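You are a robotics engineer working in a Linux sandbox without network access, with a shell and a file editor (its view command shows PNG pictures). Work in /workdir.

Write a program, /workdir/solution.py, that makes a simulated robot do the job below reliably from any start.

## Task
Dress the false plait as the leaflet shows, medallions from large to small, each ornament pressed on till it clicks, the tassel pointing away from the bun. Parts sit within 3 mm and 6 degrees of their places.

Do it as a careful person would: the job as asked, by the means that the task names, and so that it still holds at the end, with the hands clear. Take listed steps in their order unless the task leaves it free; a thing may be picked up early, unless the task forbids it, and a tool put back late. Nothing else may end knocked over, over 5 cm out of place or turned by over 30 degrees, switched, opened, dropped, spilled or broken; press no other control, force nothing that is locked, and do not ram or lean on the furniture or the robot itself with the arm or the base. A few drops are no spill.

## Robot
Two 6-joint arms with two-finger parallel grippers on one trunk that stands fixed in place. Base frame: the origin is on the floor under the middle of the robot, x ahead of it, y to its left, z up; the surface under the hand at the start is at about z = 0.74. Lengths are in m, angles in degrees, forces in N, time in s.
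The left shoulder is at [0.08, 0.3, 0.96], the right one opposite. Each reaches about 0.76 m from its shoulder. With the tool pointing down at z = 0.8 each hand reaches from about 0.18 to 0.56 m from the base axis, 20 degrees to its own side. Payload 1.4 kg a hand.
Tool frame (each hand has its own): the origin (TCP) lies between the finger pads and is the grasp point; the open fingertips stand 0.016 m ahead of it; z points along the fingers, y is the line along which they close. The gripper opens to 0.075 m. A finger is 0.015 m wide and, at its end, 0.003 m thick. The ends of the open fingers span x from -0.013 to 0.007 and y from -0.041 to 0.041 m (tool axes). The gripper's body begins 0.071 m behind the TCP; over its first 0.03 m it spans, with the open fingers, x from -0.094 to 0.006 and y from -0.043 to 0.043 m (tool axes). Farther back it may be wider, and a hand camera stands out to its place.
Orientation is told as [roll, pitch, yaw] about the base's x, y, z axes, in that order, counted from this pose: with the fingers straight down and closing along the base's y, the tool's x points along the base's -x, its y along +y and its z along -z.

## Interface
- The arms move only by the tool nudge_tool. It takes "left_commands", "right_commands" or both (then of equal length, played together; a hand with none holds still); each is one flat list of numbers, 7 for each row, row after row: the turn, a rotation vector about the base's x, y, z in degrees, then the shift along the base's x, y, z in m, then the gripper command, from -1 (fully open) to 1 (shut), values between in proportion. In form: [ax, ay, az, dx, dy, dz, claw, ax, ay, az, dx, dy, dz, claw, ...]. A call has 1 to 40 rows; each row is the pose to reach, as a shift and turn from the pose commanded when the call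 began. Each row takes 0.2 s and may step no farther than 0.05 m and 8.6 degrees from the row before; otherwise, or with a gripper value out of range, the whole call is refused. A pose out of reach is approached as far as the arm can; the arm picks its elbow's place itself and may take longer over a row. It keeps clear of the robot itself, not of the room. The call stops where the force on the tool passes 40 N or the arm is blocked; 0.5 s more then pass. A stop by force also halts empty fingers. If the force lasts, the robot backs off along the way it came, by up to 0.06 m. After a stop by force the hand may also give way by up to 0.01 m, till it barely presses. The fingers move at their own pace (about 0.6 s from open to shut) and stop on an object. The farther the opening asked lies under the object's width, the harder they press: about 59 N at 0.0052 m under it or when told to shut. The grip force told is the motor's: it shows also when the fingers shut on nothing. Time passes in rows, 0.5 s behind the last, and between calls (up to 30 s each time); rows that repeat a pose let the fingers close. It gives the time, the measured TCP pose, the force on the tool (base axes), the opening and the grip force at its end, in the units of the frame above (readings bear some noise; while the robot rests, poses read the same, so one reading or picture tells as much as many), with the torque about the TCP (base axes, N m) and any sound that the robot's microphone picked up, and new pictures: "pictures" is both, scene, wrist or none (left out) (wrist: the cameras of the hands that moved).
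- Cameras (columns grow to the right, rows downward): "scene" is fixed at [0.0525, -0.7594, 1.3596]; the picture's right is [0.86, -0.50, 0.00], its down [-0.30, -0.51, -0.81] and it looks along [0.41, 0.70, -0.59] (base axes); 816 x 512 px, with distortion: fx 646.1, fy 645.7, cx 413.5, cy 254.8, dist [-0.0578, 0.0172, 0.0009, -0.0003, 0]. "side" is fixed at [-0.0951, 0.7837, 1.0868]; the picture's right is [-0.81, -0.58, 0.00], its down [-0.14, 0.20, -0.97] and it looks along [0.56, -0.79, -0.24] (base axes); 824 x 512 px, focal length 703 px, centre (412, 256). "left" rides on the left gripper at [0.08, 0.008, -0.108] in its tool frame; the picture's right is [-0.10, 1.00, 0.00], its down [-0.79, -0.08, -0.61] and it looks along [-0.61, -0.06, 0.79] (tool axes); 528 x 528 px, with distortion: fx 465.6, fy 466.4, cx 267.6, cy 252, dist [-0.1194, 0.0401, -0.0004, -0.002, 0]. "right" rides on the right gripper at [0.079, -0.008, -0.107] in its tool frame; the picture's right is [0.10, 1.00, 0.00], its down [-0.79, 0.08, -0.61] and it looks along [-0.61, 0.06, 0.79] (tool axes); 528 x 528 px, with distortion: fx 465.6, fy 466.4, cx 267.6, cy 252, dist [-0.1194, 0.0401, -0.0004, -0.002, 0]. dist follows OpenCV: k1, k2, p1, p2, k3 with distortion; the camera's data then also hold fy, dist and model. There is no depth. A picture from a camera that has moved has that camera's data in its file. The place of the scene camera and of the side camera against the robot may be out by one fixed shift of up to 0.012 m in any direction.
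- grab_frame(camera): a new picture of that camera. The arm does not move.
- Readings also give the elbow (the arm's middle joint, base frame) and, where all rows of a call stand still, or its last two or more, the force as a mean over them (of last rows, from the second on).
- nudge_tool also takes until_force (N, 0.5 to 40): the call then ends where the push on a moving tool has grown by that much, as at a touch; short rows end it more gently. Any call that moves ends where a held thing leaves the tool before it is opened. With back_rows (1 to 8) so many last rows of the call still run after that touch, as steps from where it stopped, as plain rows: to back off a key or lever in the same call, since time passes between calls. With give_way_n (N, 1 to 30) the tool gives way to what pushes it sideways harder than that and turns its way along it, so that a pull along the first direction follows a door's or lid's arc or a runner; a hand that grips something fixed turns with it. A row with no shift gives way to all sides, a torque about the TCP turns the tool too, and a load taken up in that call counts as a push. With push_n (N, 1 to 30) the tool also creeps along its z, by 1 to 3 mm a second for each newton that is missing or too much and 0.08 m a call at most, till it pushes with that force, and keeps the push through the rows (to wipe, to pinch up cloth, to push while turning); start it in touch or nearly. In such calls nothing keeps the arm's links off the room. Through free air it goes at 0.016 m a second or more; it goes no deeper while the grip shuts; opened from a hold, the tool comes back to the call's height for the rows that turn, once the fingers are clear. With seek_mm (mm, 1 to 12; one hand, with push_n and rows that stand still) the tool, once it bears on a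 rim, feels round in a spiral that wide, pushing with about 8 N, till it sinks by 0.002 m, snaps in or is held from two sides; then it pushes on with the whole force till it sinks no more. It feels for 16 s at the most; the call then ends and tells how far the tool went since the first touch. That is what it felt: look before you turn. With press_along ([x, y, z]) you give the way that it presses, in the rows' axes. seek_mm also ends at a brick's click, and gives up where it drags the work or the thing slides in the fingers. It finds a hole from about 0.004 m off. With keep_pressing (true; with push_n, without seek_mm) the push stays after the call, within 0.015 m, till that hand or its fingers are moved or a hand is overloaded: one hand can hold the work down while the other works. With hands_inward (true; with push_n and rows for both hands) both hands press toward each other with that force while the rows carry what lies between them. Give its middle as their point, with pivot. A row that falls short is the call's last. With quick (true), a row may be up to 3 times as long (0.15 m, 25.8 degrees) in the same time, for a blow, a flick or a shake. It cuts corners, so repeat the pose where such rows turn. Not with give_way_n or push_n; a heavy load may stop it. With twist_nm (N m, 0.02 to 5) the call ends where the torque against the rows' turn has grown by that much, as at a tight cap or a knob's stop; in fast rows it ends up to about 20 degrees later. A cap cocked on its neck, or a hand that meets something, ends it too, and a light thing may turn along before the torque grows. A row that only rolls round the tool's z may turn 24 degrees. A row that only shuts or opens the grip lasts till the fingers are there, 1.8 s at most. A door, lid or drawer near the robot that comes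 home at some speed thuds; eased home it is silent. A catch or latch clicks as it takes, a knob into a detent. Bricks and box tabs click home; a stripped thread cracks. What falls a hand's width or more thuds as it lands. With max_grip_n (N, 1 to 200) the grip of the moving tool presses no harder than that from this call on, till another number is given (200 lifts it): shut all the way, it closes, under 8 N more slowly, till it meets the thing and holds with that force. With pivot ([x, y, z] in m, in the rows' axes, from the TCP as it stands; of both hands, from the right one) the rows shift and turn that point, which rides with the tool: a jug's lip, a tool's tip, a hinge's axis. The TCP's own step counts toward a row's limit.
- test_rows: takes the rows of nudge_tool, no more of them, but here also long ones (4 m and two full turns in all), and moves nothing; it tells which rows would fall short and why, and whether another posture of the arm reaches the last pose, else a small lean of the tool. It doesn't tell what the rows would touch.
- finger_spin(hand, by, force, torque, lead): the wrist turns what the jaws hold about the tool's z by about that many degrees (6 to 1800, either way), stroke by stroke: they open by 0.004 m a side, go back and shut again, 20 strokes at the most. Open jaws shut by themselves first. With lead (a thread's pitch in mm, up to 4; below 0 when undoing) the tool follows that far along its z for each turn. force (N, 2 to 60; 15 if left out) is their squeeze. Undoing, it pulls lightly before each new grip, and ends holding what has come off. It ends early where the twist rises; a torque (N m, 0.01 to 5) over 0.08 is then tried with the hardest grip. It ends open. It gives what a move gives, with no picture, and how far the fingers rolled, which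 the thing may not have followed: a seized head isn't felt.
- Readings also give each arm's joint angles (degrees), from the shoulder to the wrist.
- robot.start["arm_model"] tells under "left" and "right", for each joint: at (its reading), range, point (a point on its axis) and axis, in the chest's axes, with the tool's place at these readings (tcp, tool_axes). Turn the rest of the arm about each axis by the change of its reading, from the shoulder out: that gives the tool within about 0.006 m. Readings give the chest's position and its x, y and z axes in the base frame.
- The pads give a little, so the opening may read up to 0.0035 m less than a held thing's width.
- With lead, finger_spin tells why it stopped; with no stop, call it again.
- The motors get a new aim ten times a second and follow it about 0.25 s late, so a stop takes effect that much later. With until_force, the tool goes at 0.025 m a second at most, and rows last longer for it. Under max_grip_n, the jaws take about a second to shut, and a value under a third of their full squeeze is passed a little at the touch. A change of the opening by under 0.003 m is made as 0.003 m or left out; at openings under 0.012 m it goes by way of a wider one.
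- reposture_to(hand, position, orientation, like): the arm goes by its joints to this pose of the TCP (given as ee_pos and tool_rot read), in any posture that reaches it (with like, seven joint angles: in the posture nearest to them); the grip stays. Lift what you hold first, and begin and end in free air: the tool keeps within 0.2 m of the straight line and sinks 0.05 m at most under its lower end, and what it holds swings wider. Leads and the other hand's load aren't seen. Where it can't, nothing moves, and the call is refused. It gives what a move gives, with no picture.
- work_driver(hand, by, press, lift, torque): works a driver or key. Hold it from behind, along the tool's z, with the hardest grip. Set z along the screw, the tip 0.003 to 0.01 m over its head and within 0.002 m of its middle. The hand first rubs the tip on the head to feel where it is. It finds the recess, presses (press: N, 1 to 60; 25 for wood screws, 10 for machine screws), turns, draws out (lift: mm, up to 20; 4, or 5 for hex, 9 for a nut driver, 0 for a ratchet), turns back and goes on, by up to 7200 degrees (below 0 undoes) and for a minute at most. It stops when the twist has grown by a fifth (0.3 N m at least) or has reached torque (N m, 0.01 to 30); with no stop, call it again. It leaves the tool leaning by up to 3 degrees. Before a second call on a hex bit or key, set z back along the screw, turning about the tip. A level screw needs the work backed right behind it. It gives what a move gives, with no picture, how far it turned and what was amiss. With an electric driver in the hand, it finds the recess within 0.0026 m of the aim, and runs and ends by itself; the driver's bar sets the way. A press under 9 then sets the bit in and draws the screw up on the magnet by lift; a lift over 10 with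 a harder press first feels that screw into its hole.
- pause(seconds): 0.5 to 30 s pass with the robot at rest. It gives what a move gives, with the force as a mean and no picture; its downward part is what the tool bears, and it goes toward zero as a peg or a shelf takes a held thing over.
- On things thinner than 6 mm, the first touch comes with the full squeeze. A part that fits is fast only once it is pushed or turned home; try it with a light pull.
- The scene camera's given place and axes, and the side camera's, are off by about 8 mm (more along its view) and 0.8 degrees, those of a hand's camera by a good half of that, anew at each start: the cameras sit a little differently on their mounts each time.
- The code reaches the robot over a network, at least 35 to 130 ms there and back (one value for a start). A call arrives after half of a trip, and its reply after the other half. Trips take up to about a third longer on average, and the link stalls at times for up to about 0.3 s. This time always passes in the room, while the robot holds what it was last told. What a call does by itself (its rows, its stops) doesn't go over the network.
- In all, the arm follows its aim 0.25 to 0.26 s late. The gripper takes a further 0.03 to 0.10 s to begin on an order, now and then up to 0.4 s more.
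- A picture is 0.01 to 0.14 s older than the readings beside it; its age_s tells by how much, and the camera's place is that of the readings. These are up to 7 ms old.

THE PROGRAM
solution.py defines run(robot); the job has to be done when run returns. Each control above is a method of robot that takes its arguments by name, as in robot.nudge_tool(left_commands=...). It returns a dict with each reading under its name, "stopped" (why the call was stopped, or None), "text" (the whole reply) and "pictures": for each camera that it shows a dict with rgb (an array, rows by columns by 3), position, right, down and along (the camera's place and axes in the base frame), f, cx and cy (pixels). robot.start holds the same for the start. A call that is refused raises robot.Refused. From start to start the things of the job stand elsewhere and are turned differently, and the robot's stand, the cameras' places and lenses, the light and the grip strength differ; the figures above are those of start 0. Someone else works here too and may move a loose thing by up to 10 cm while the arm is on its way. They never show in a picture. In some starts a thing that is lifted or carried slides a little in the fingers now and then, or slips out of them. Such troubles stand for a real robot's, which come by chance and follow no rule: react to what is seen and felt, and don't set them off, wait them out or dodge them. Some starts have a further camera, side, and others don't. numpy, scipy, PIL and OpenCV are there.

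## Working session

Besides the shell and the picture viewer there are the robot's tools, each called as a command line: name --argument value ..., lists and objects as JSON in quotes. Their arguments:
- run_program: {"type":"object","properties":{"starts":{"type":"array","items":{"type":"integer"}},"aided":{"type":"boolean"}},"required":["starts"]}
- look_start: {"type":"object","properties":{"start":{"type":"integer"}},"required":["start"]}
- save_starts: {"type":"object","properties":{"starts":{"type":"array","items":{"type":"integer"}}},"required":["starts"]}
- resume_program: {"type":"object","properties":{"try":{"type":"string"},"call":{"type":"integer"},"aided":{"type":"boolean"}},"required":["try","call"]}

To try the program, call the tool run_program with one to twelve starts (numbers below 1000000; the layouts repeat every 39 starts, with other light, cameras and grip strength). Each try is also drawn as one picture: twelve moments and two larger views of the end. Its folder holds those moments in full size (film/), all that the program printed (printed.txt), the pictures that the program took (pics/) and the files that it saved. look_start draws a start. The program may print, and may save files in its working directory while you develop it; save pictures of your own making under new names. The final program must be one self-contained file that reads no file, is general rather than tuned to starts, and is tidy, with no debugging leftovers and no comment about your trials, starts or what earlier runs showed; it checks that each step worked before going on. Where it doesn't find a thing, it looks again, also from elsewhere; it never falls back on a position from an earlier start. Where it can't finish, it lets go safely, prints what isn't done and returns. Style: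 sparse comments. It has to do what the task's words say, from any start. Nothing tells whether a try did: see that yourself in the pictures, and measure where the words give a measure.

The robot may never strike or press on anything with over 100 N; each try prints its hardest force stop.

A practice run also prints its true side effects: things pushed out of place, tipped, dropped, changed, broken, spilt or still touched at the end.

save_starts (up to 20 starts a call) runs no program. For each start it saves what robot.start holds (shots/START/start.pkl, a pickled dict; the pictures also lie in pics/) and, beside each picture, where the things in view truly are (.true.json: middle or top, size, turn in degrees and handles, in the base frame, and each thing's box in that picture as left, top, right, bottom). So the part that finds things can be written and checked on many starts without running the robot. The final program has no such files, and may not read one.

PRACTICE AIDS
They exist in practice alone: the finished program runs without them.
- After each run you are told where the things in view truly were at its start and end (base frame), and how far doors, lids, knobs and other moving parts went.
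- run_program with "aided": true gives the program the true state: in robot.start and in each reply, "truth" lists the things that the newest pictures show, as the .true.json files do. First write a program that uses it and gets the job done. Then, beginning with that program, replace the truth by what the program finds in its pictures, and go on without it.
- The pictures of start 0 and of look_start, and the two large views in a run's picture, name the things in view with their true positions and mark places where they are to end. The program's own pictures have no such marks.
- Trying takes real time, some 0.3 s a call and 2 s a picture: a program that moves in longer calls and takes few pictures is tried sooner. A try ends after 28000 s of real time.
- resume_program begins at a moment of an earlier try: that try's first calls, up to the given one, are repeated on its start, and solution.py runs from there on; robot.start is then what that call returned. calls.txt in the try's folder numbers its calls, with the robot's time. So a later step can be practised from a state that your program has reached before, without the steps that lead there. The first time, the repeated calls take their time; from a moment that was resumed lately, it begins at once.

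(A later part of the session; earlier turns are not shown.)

View /workdir/dev/sheets/403452.png

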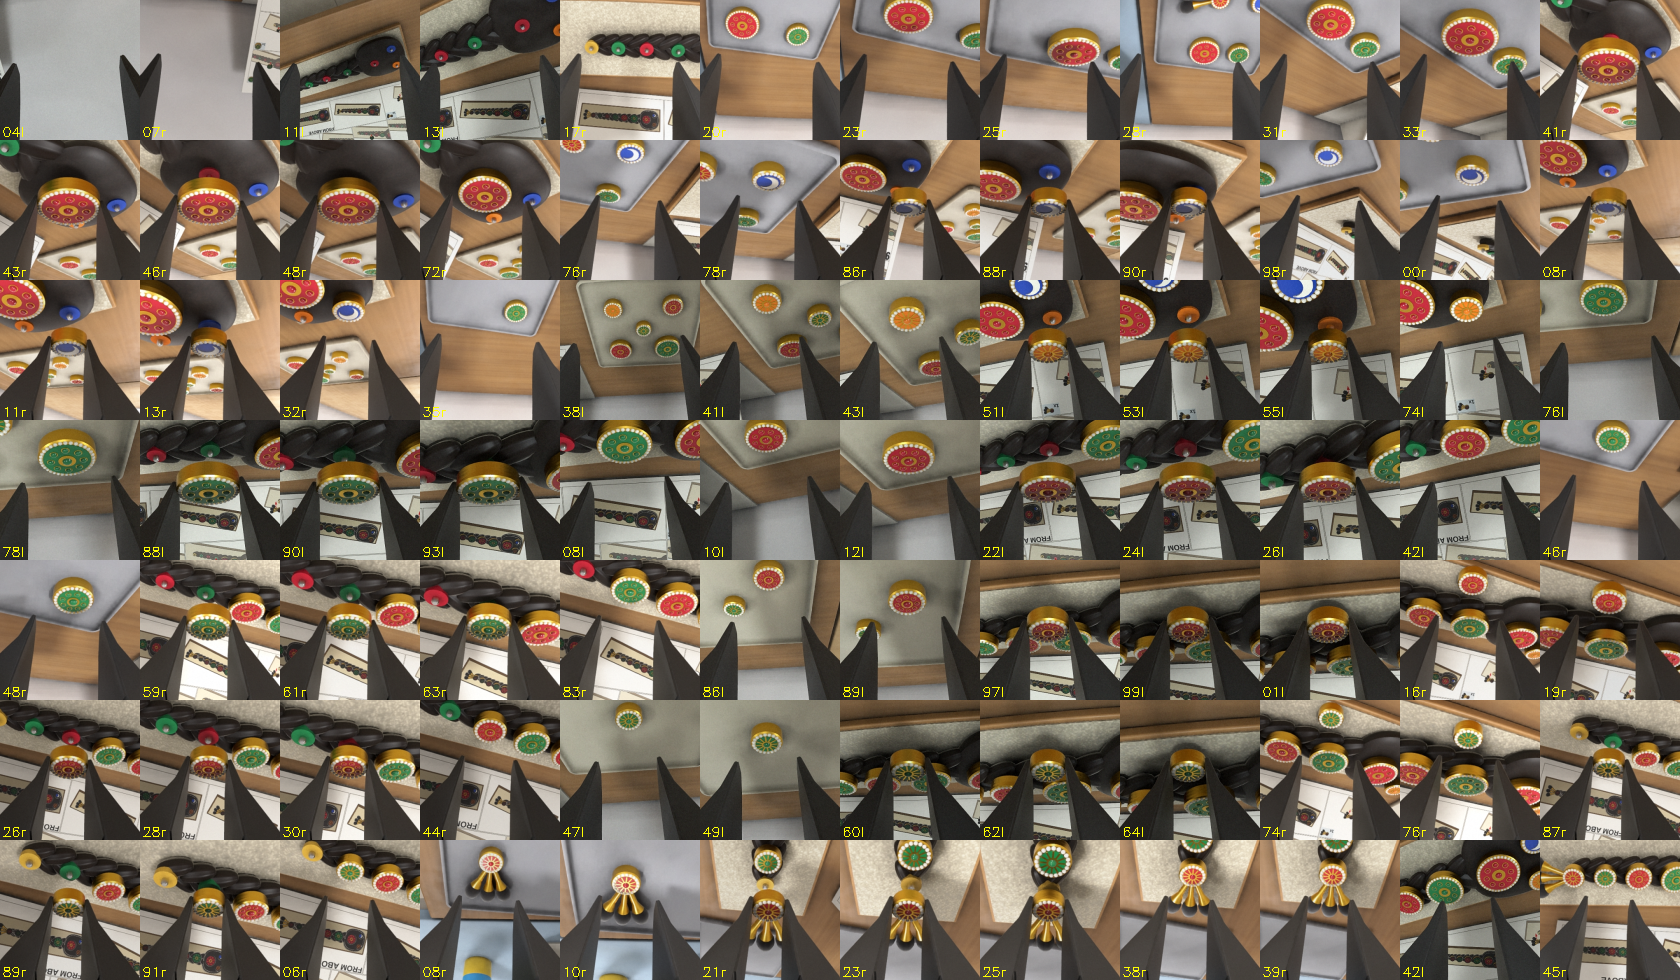

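View /workdir/dev/sheets/434002.png

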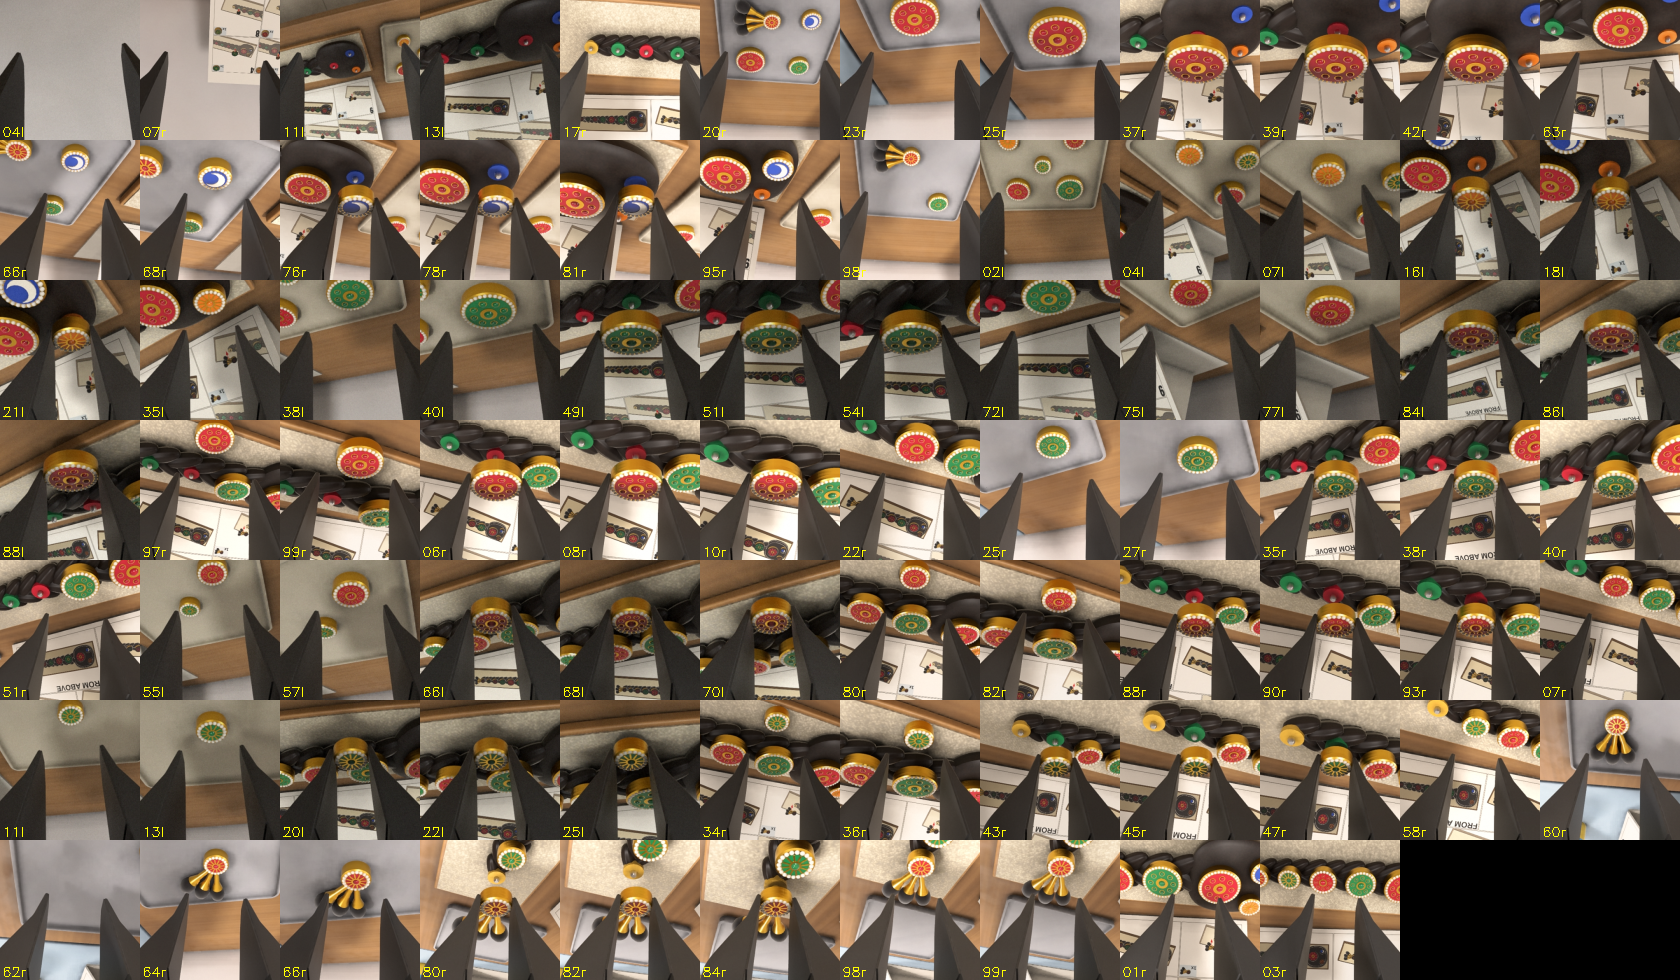

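View /workdir/dev/sheets/881168.png

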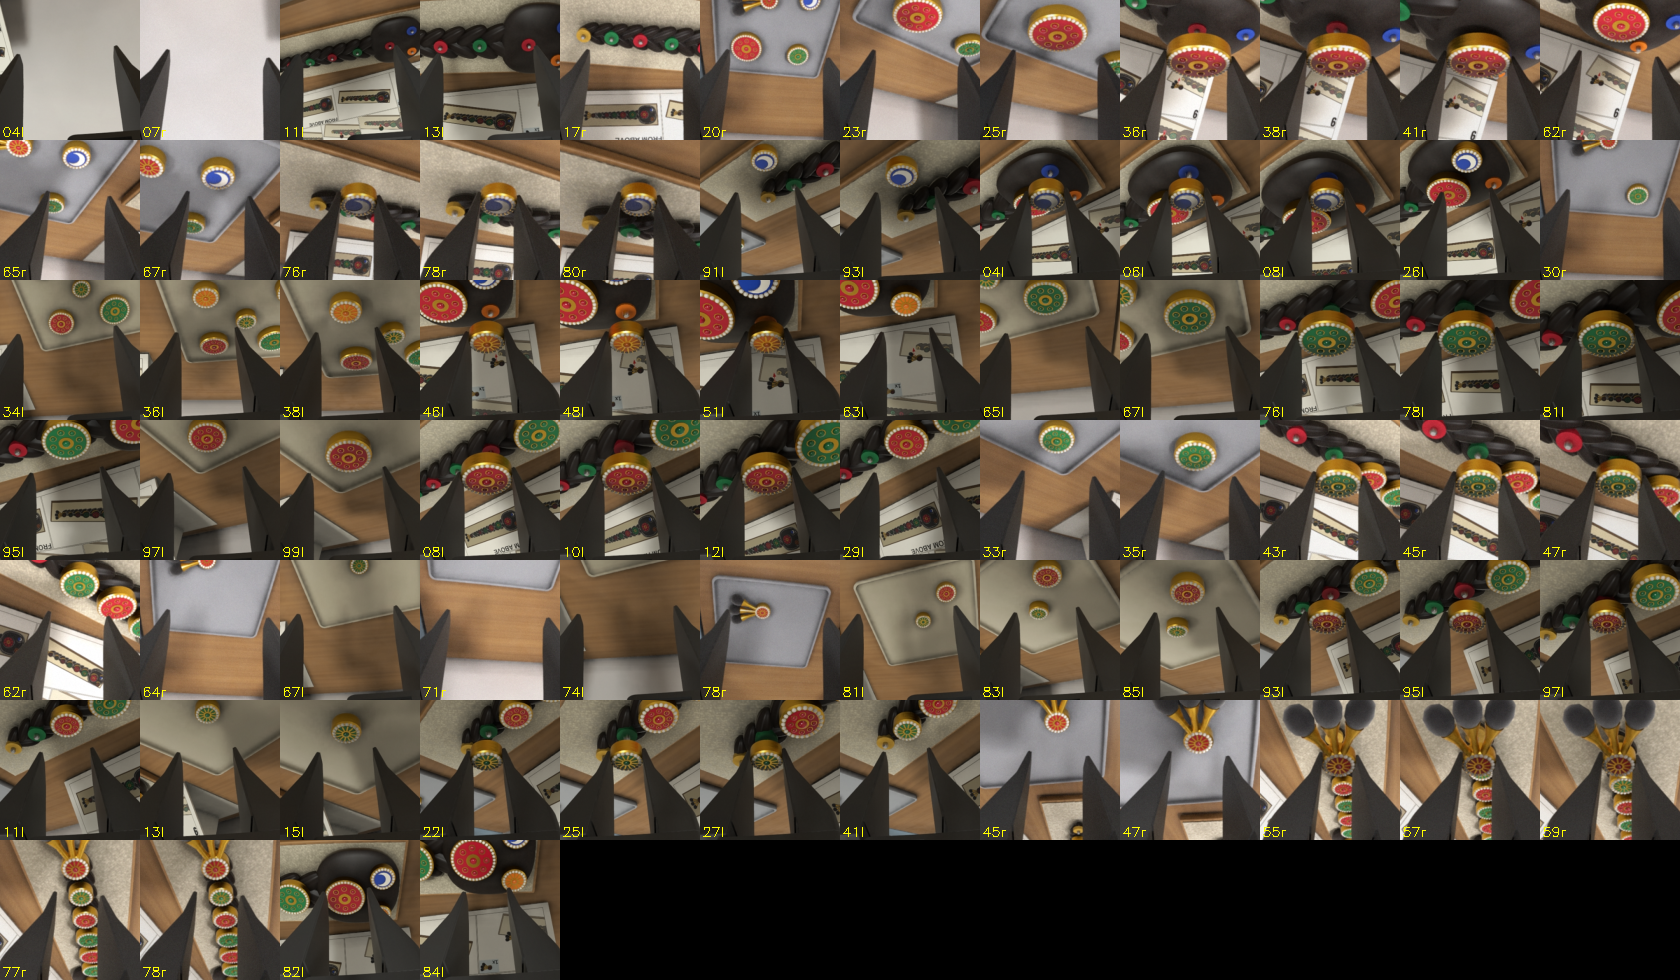

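View /workdir/dev/sheets/581913.png

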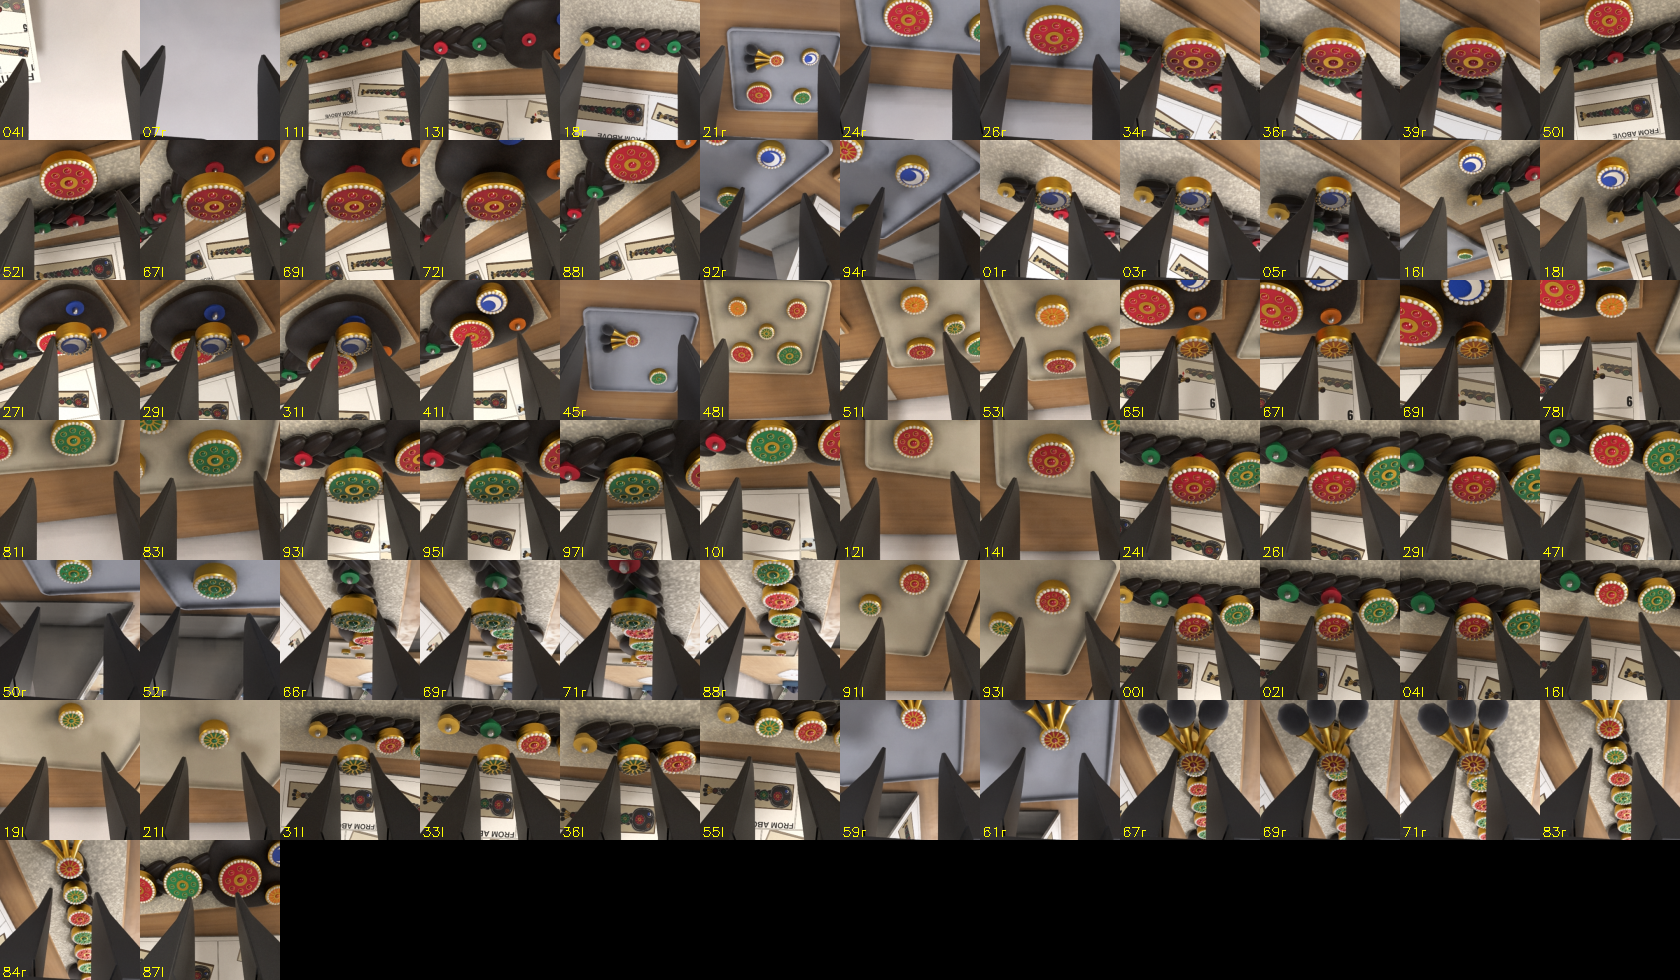

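View /workdir/dev/sheets/702554.png

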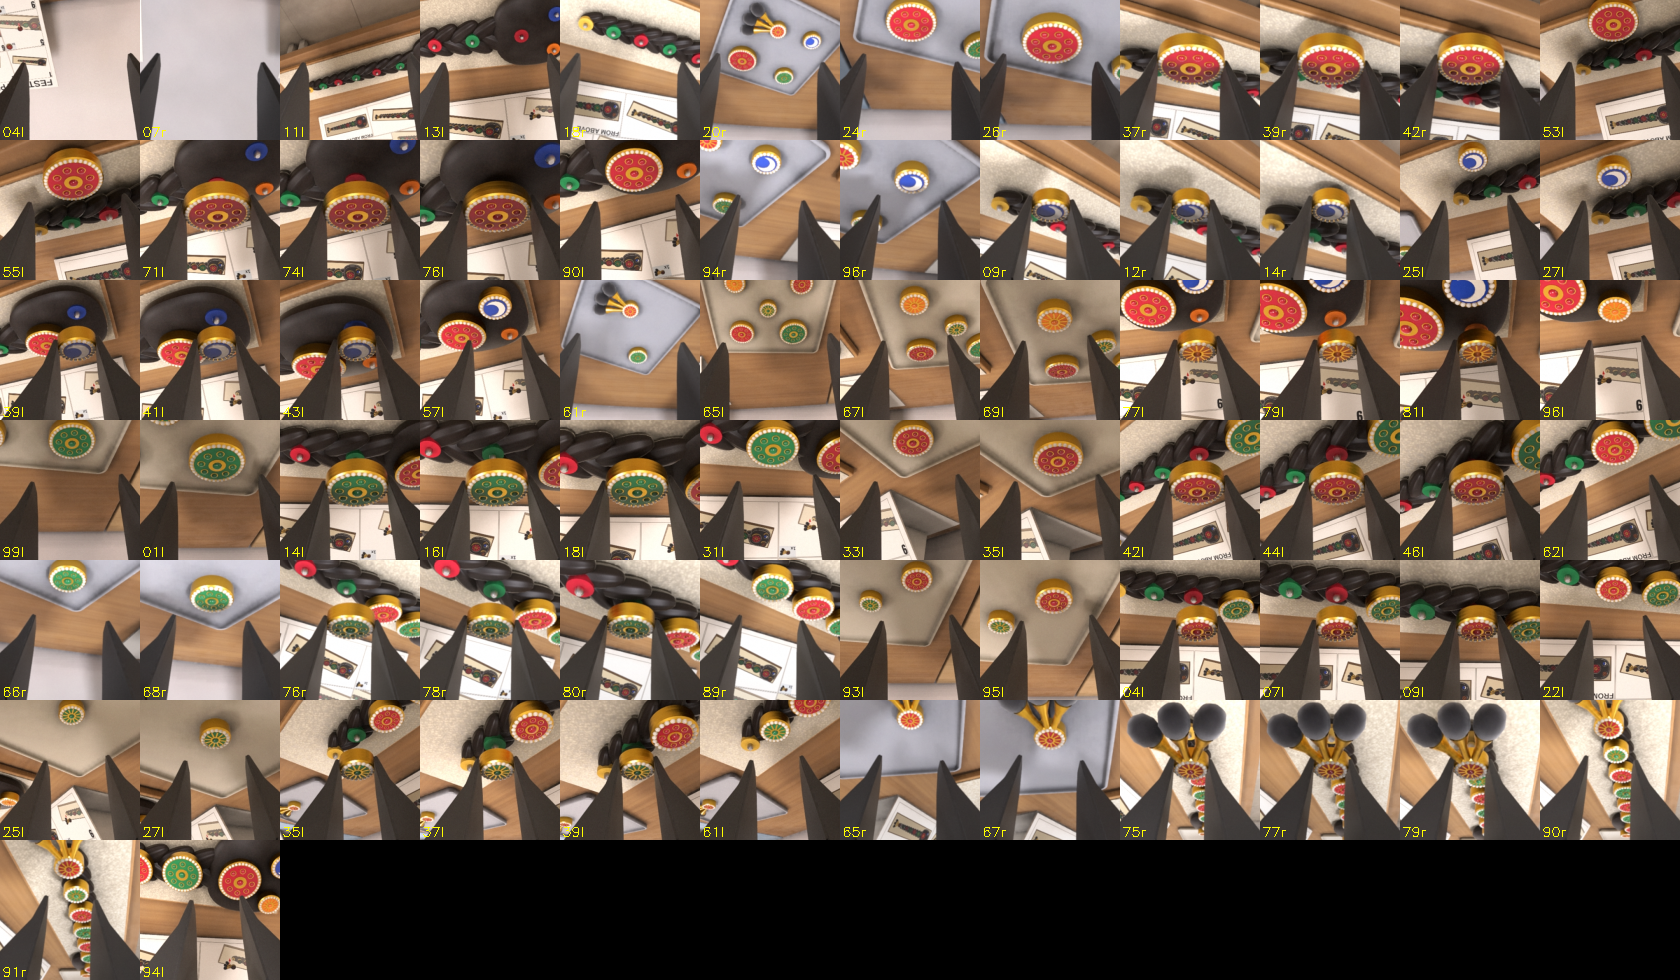

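View /workdir/dev/sheets/70631.png

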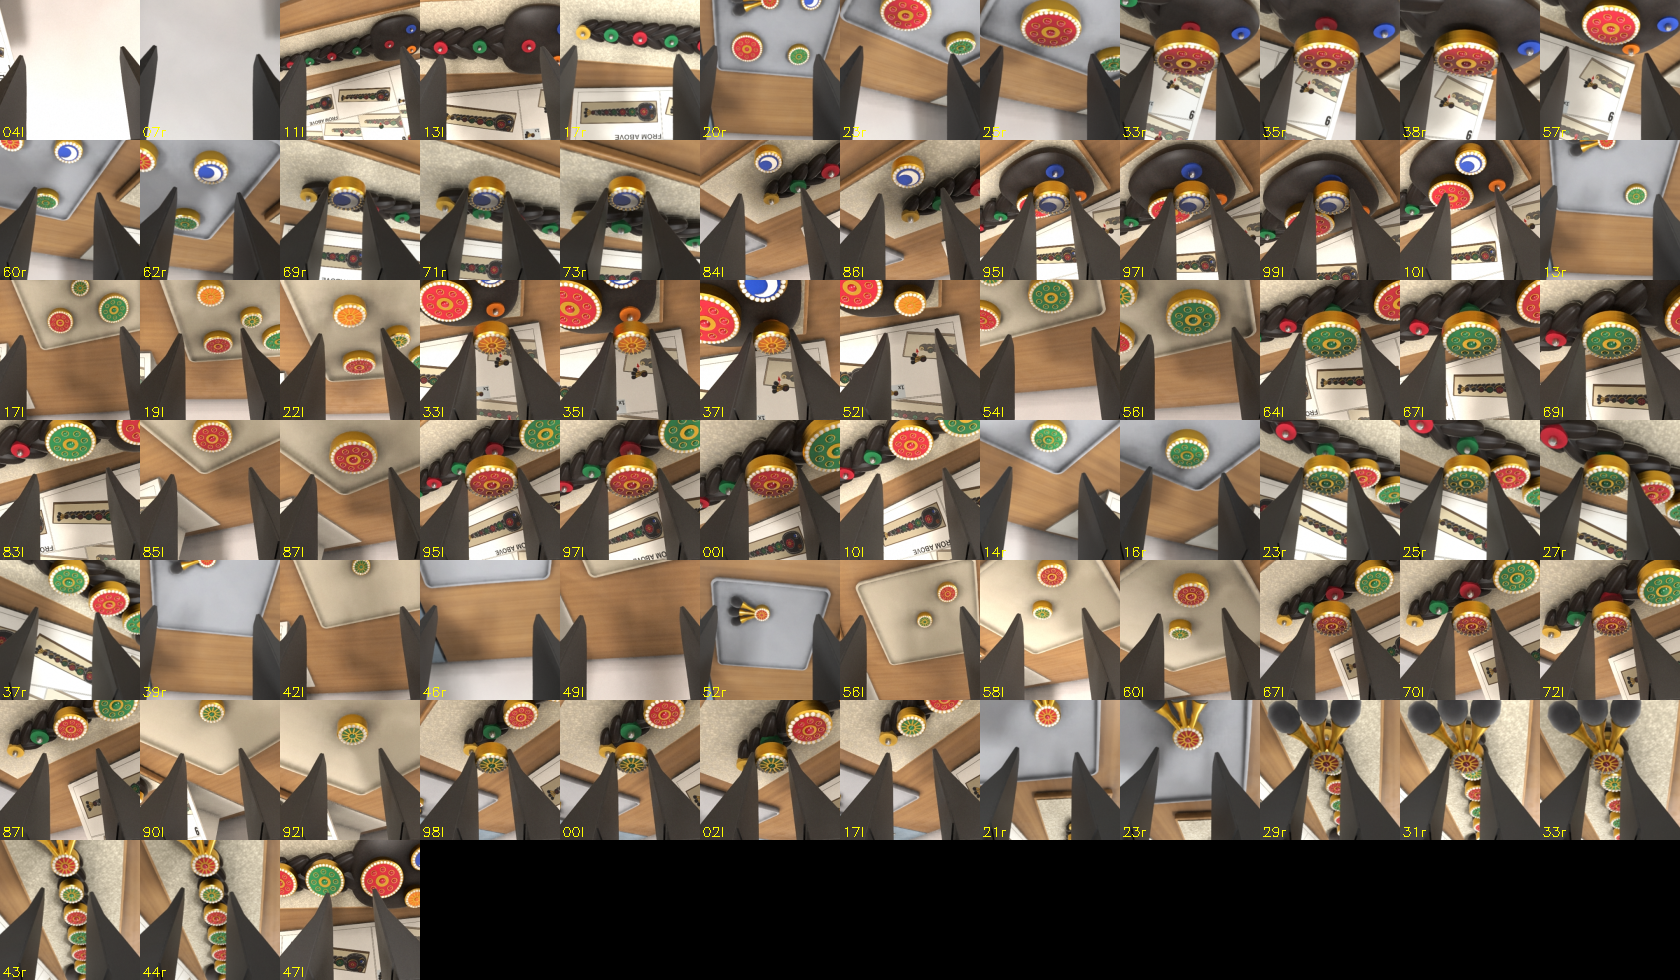

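View /workdir/dev/sheets/80816.png

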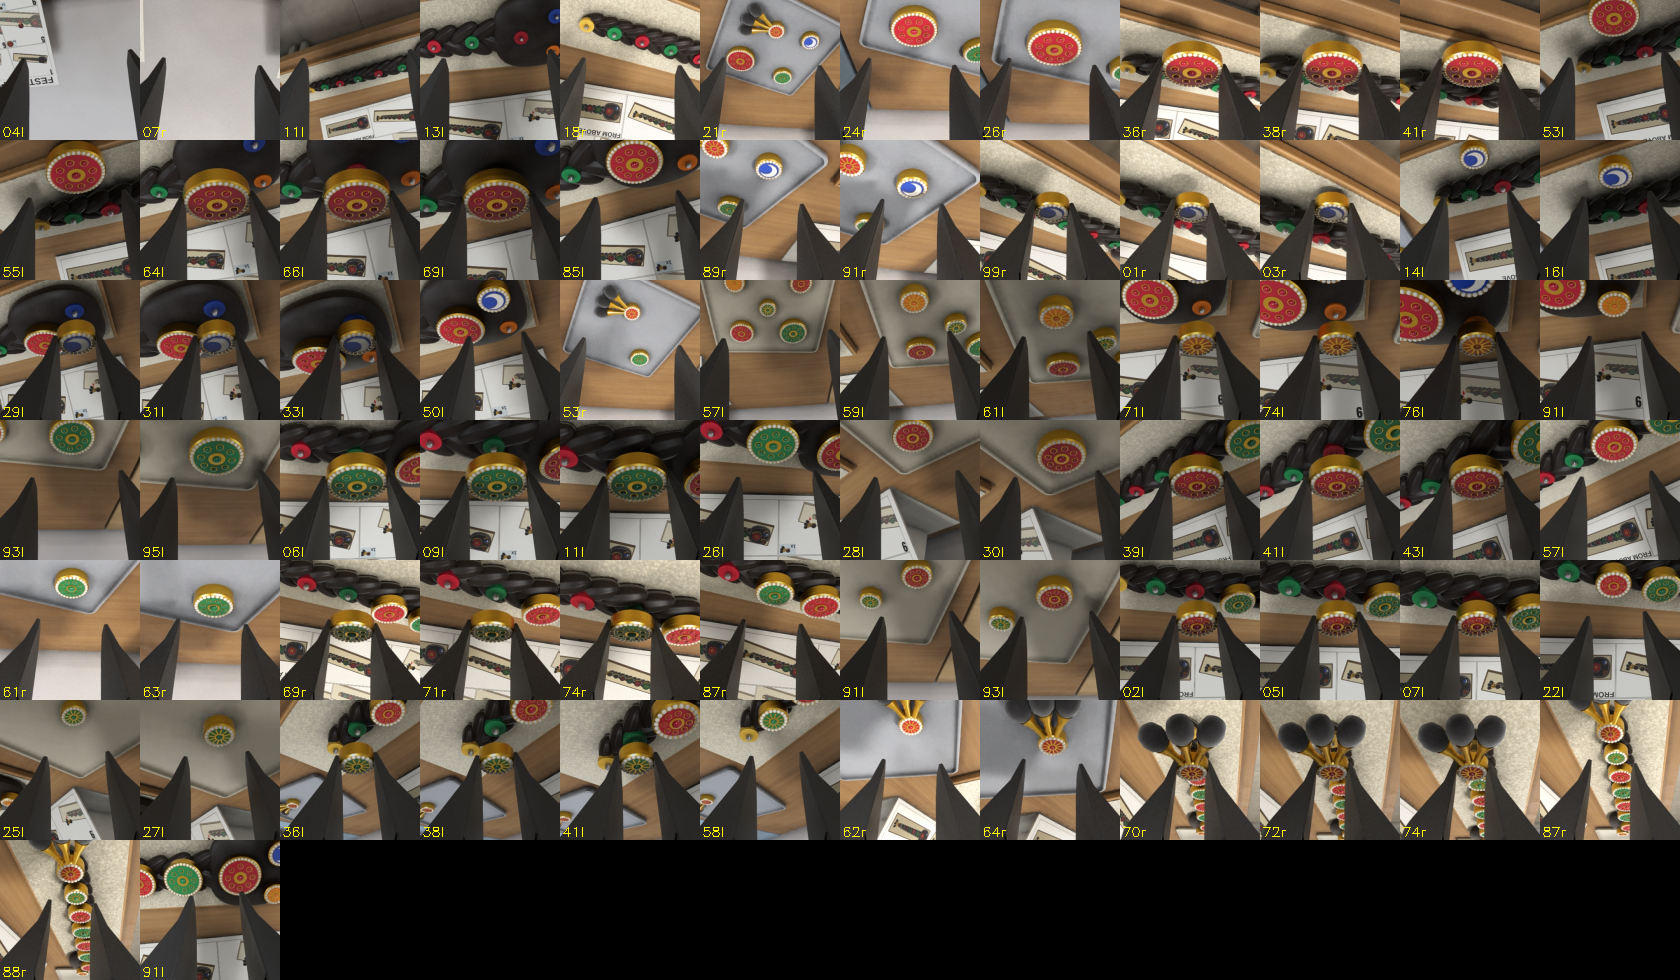

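View /workdir/dev/sheets/118702.png

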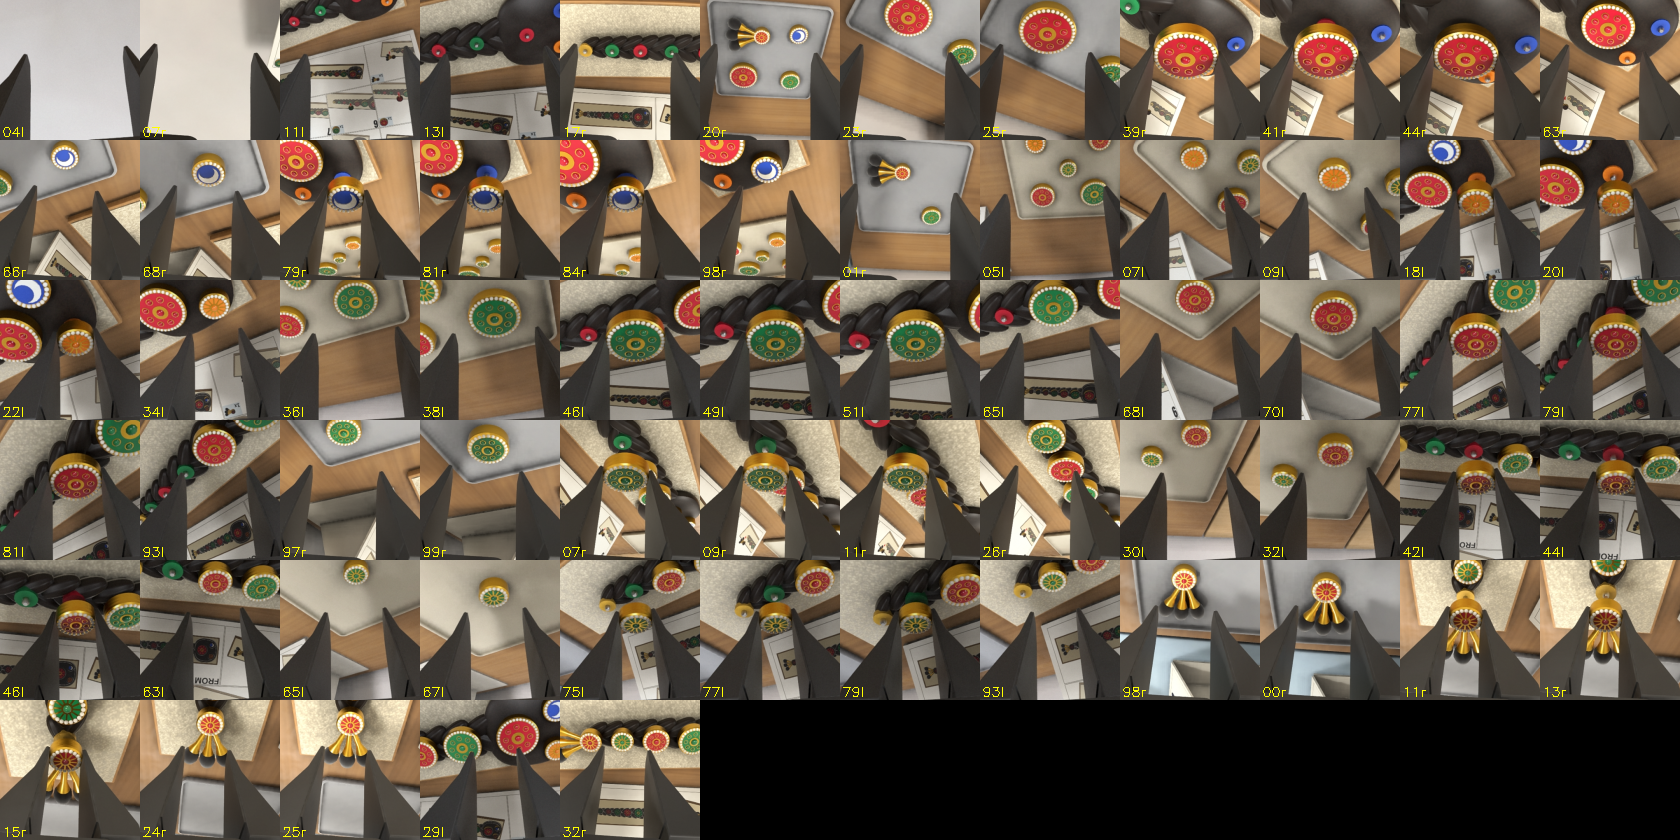

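View /workdir/dev/sheets/178176.png

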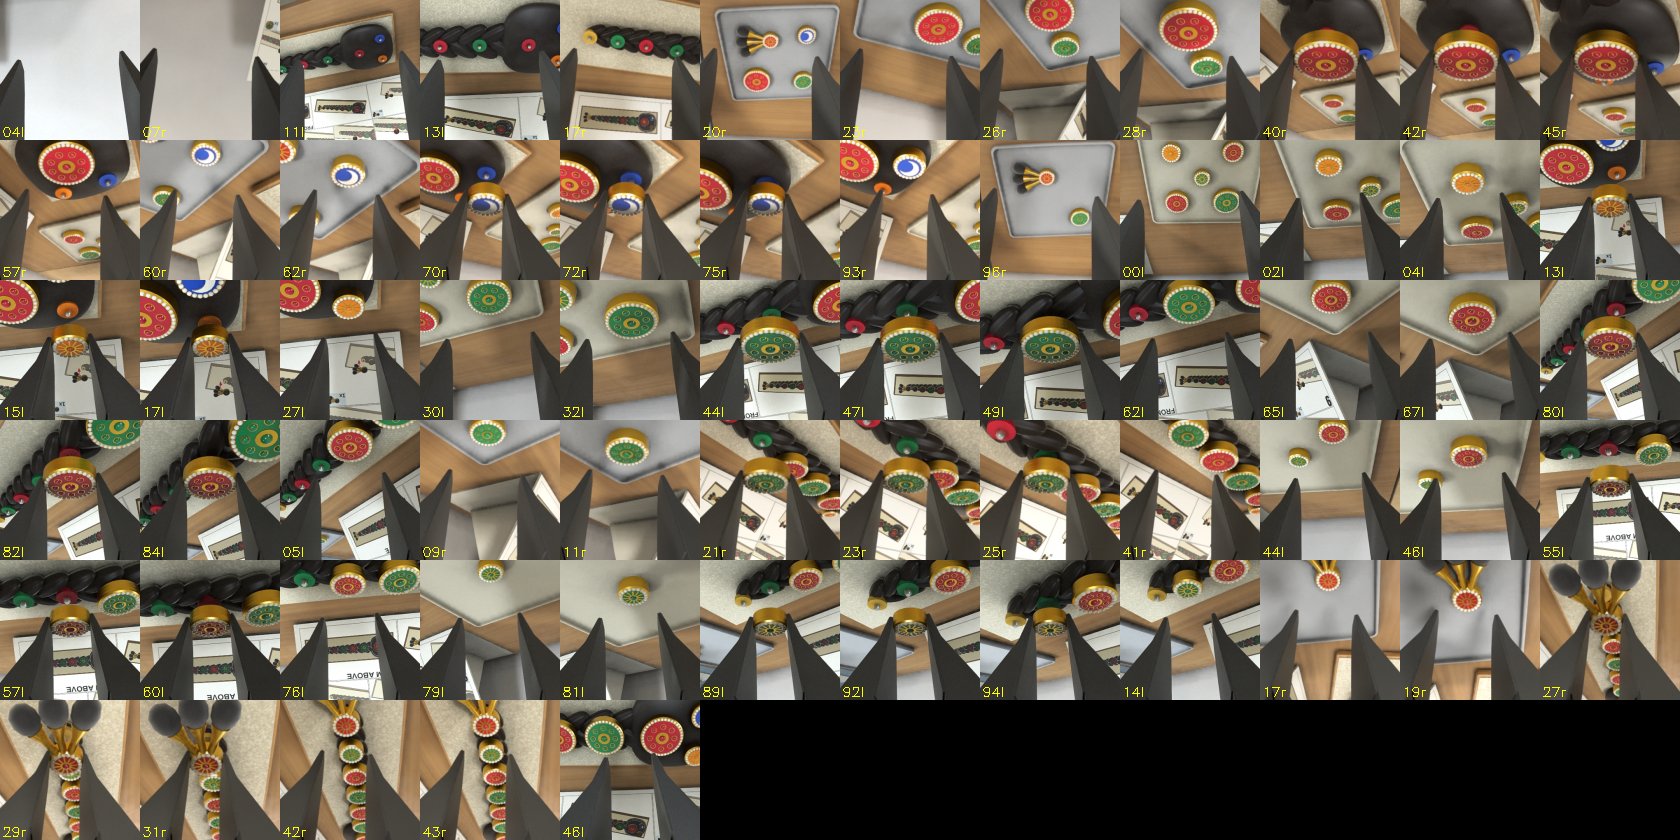

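View /workdir/dev/sheets/359563.png

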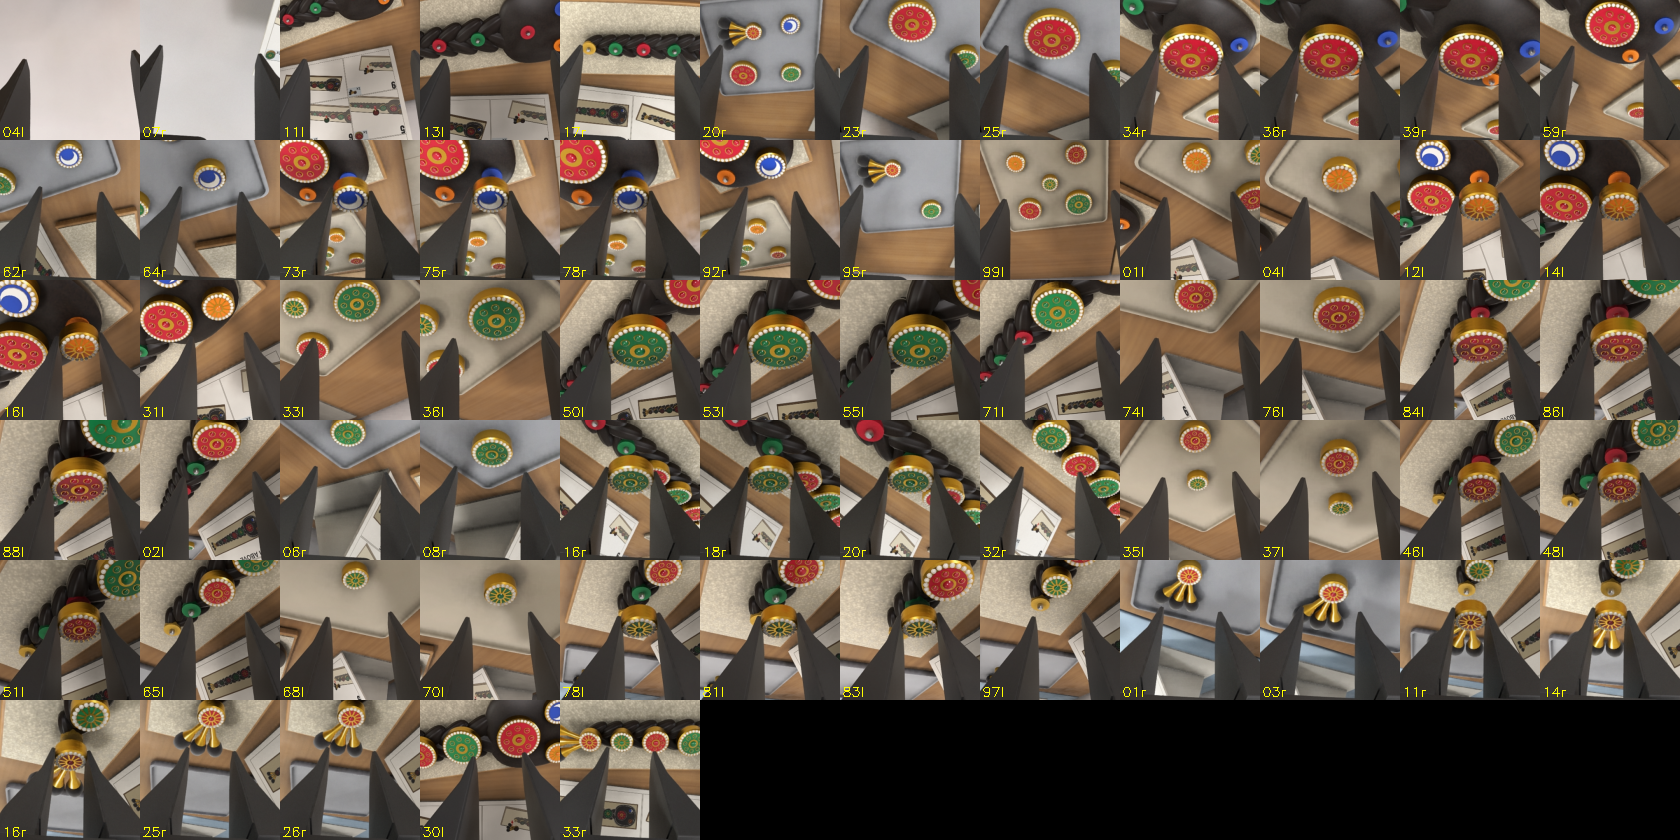

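View /workdir/dev/sheets/631097.png

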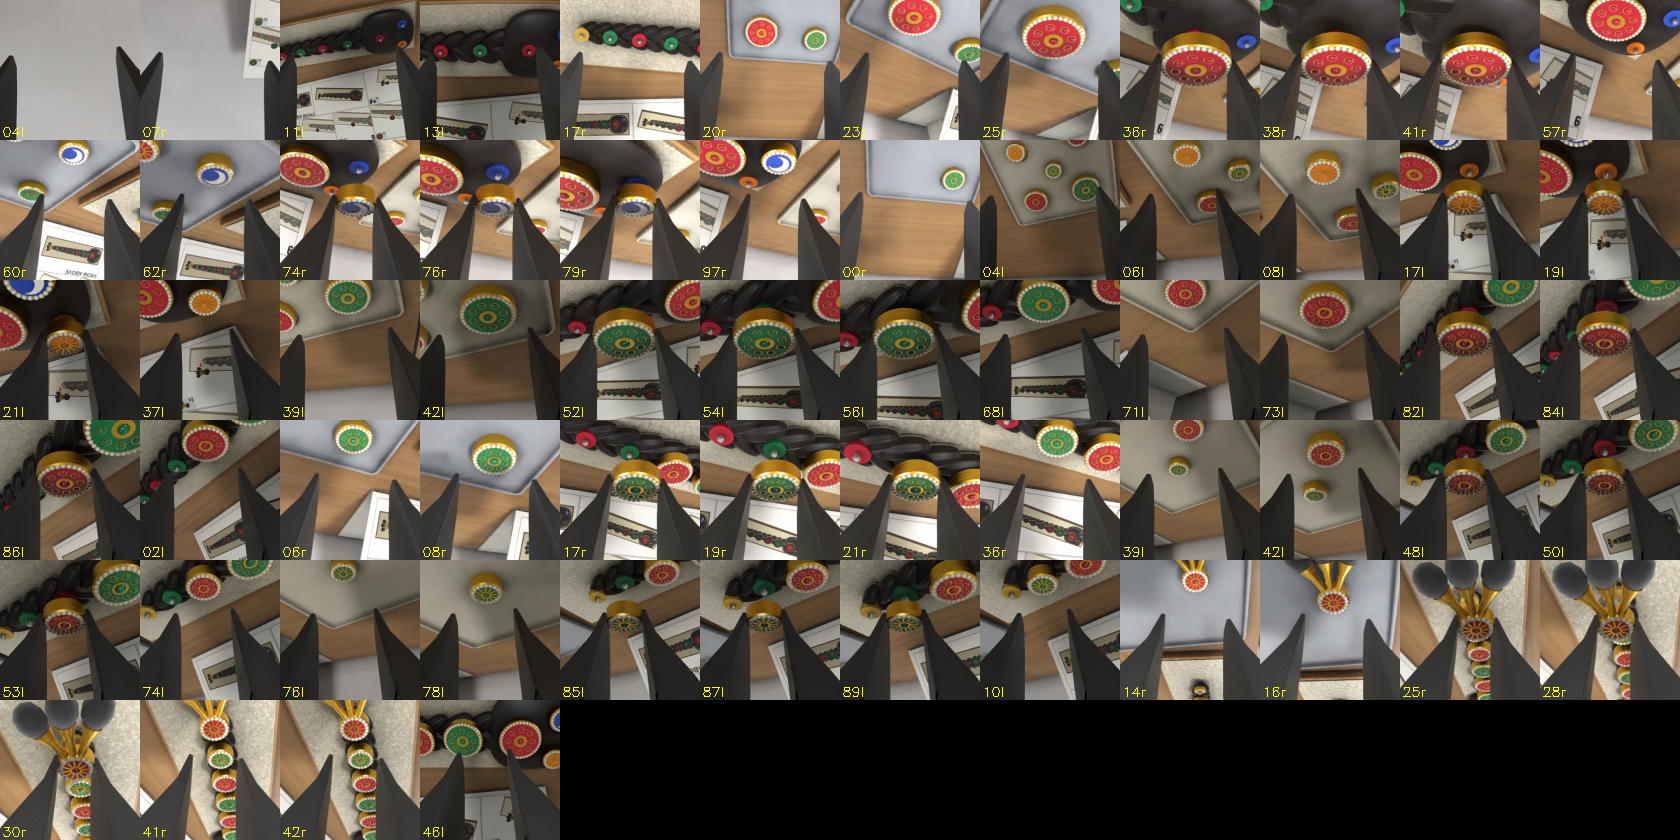

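View /workdir/dev/sheets/95954.png

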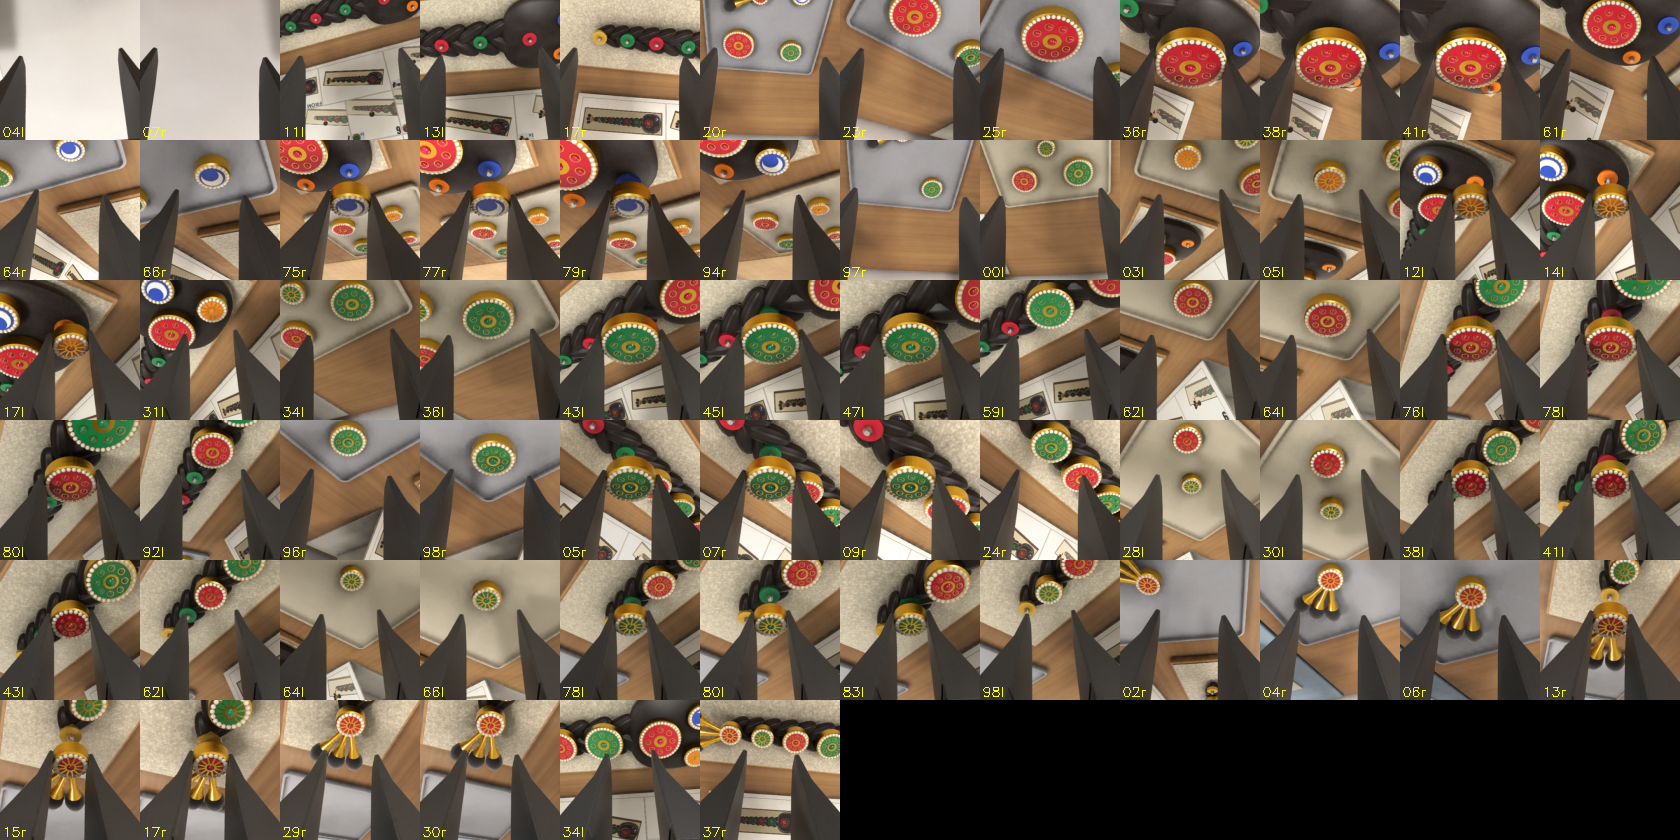

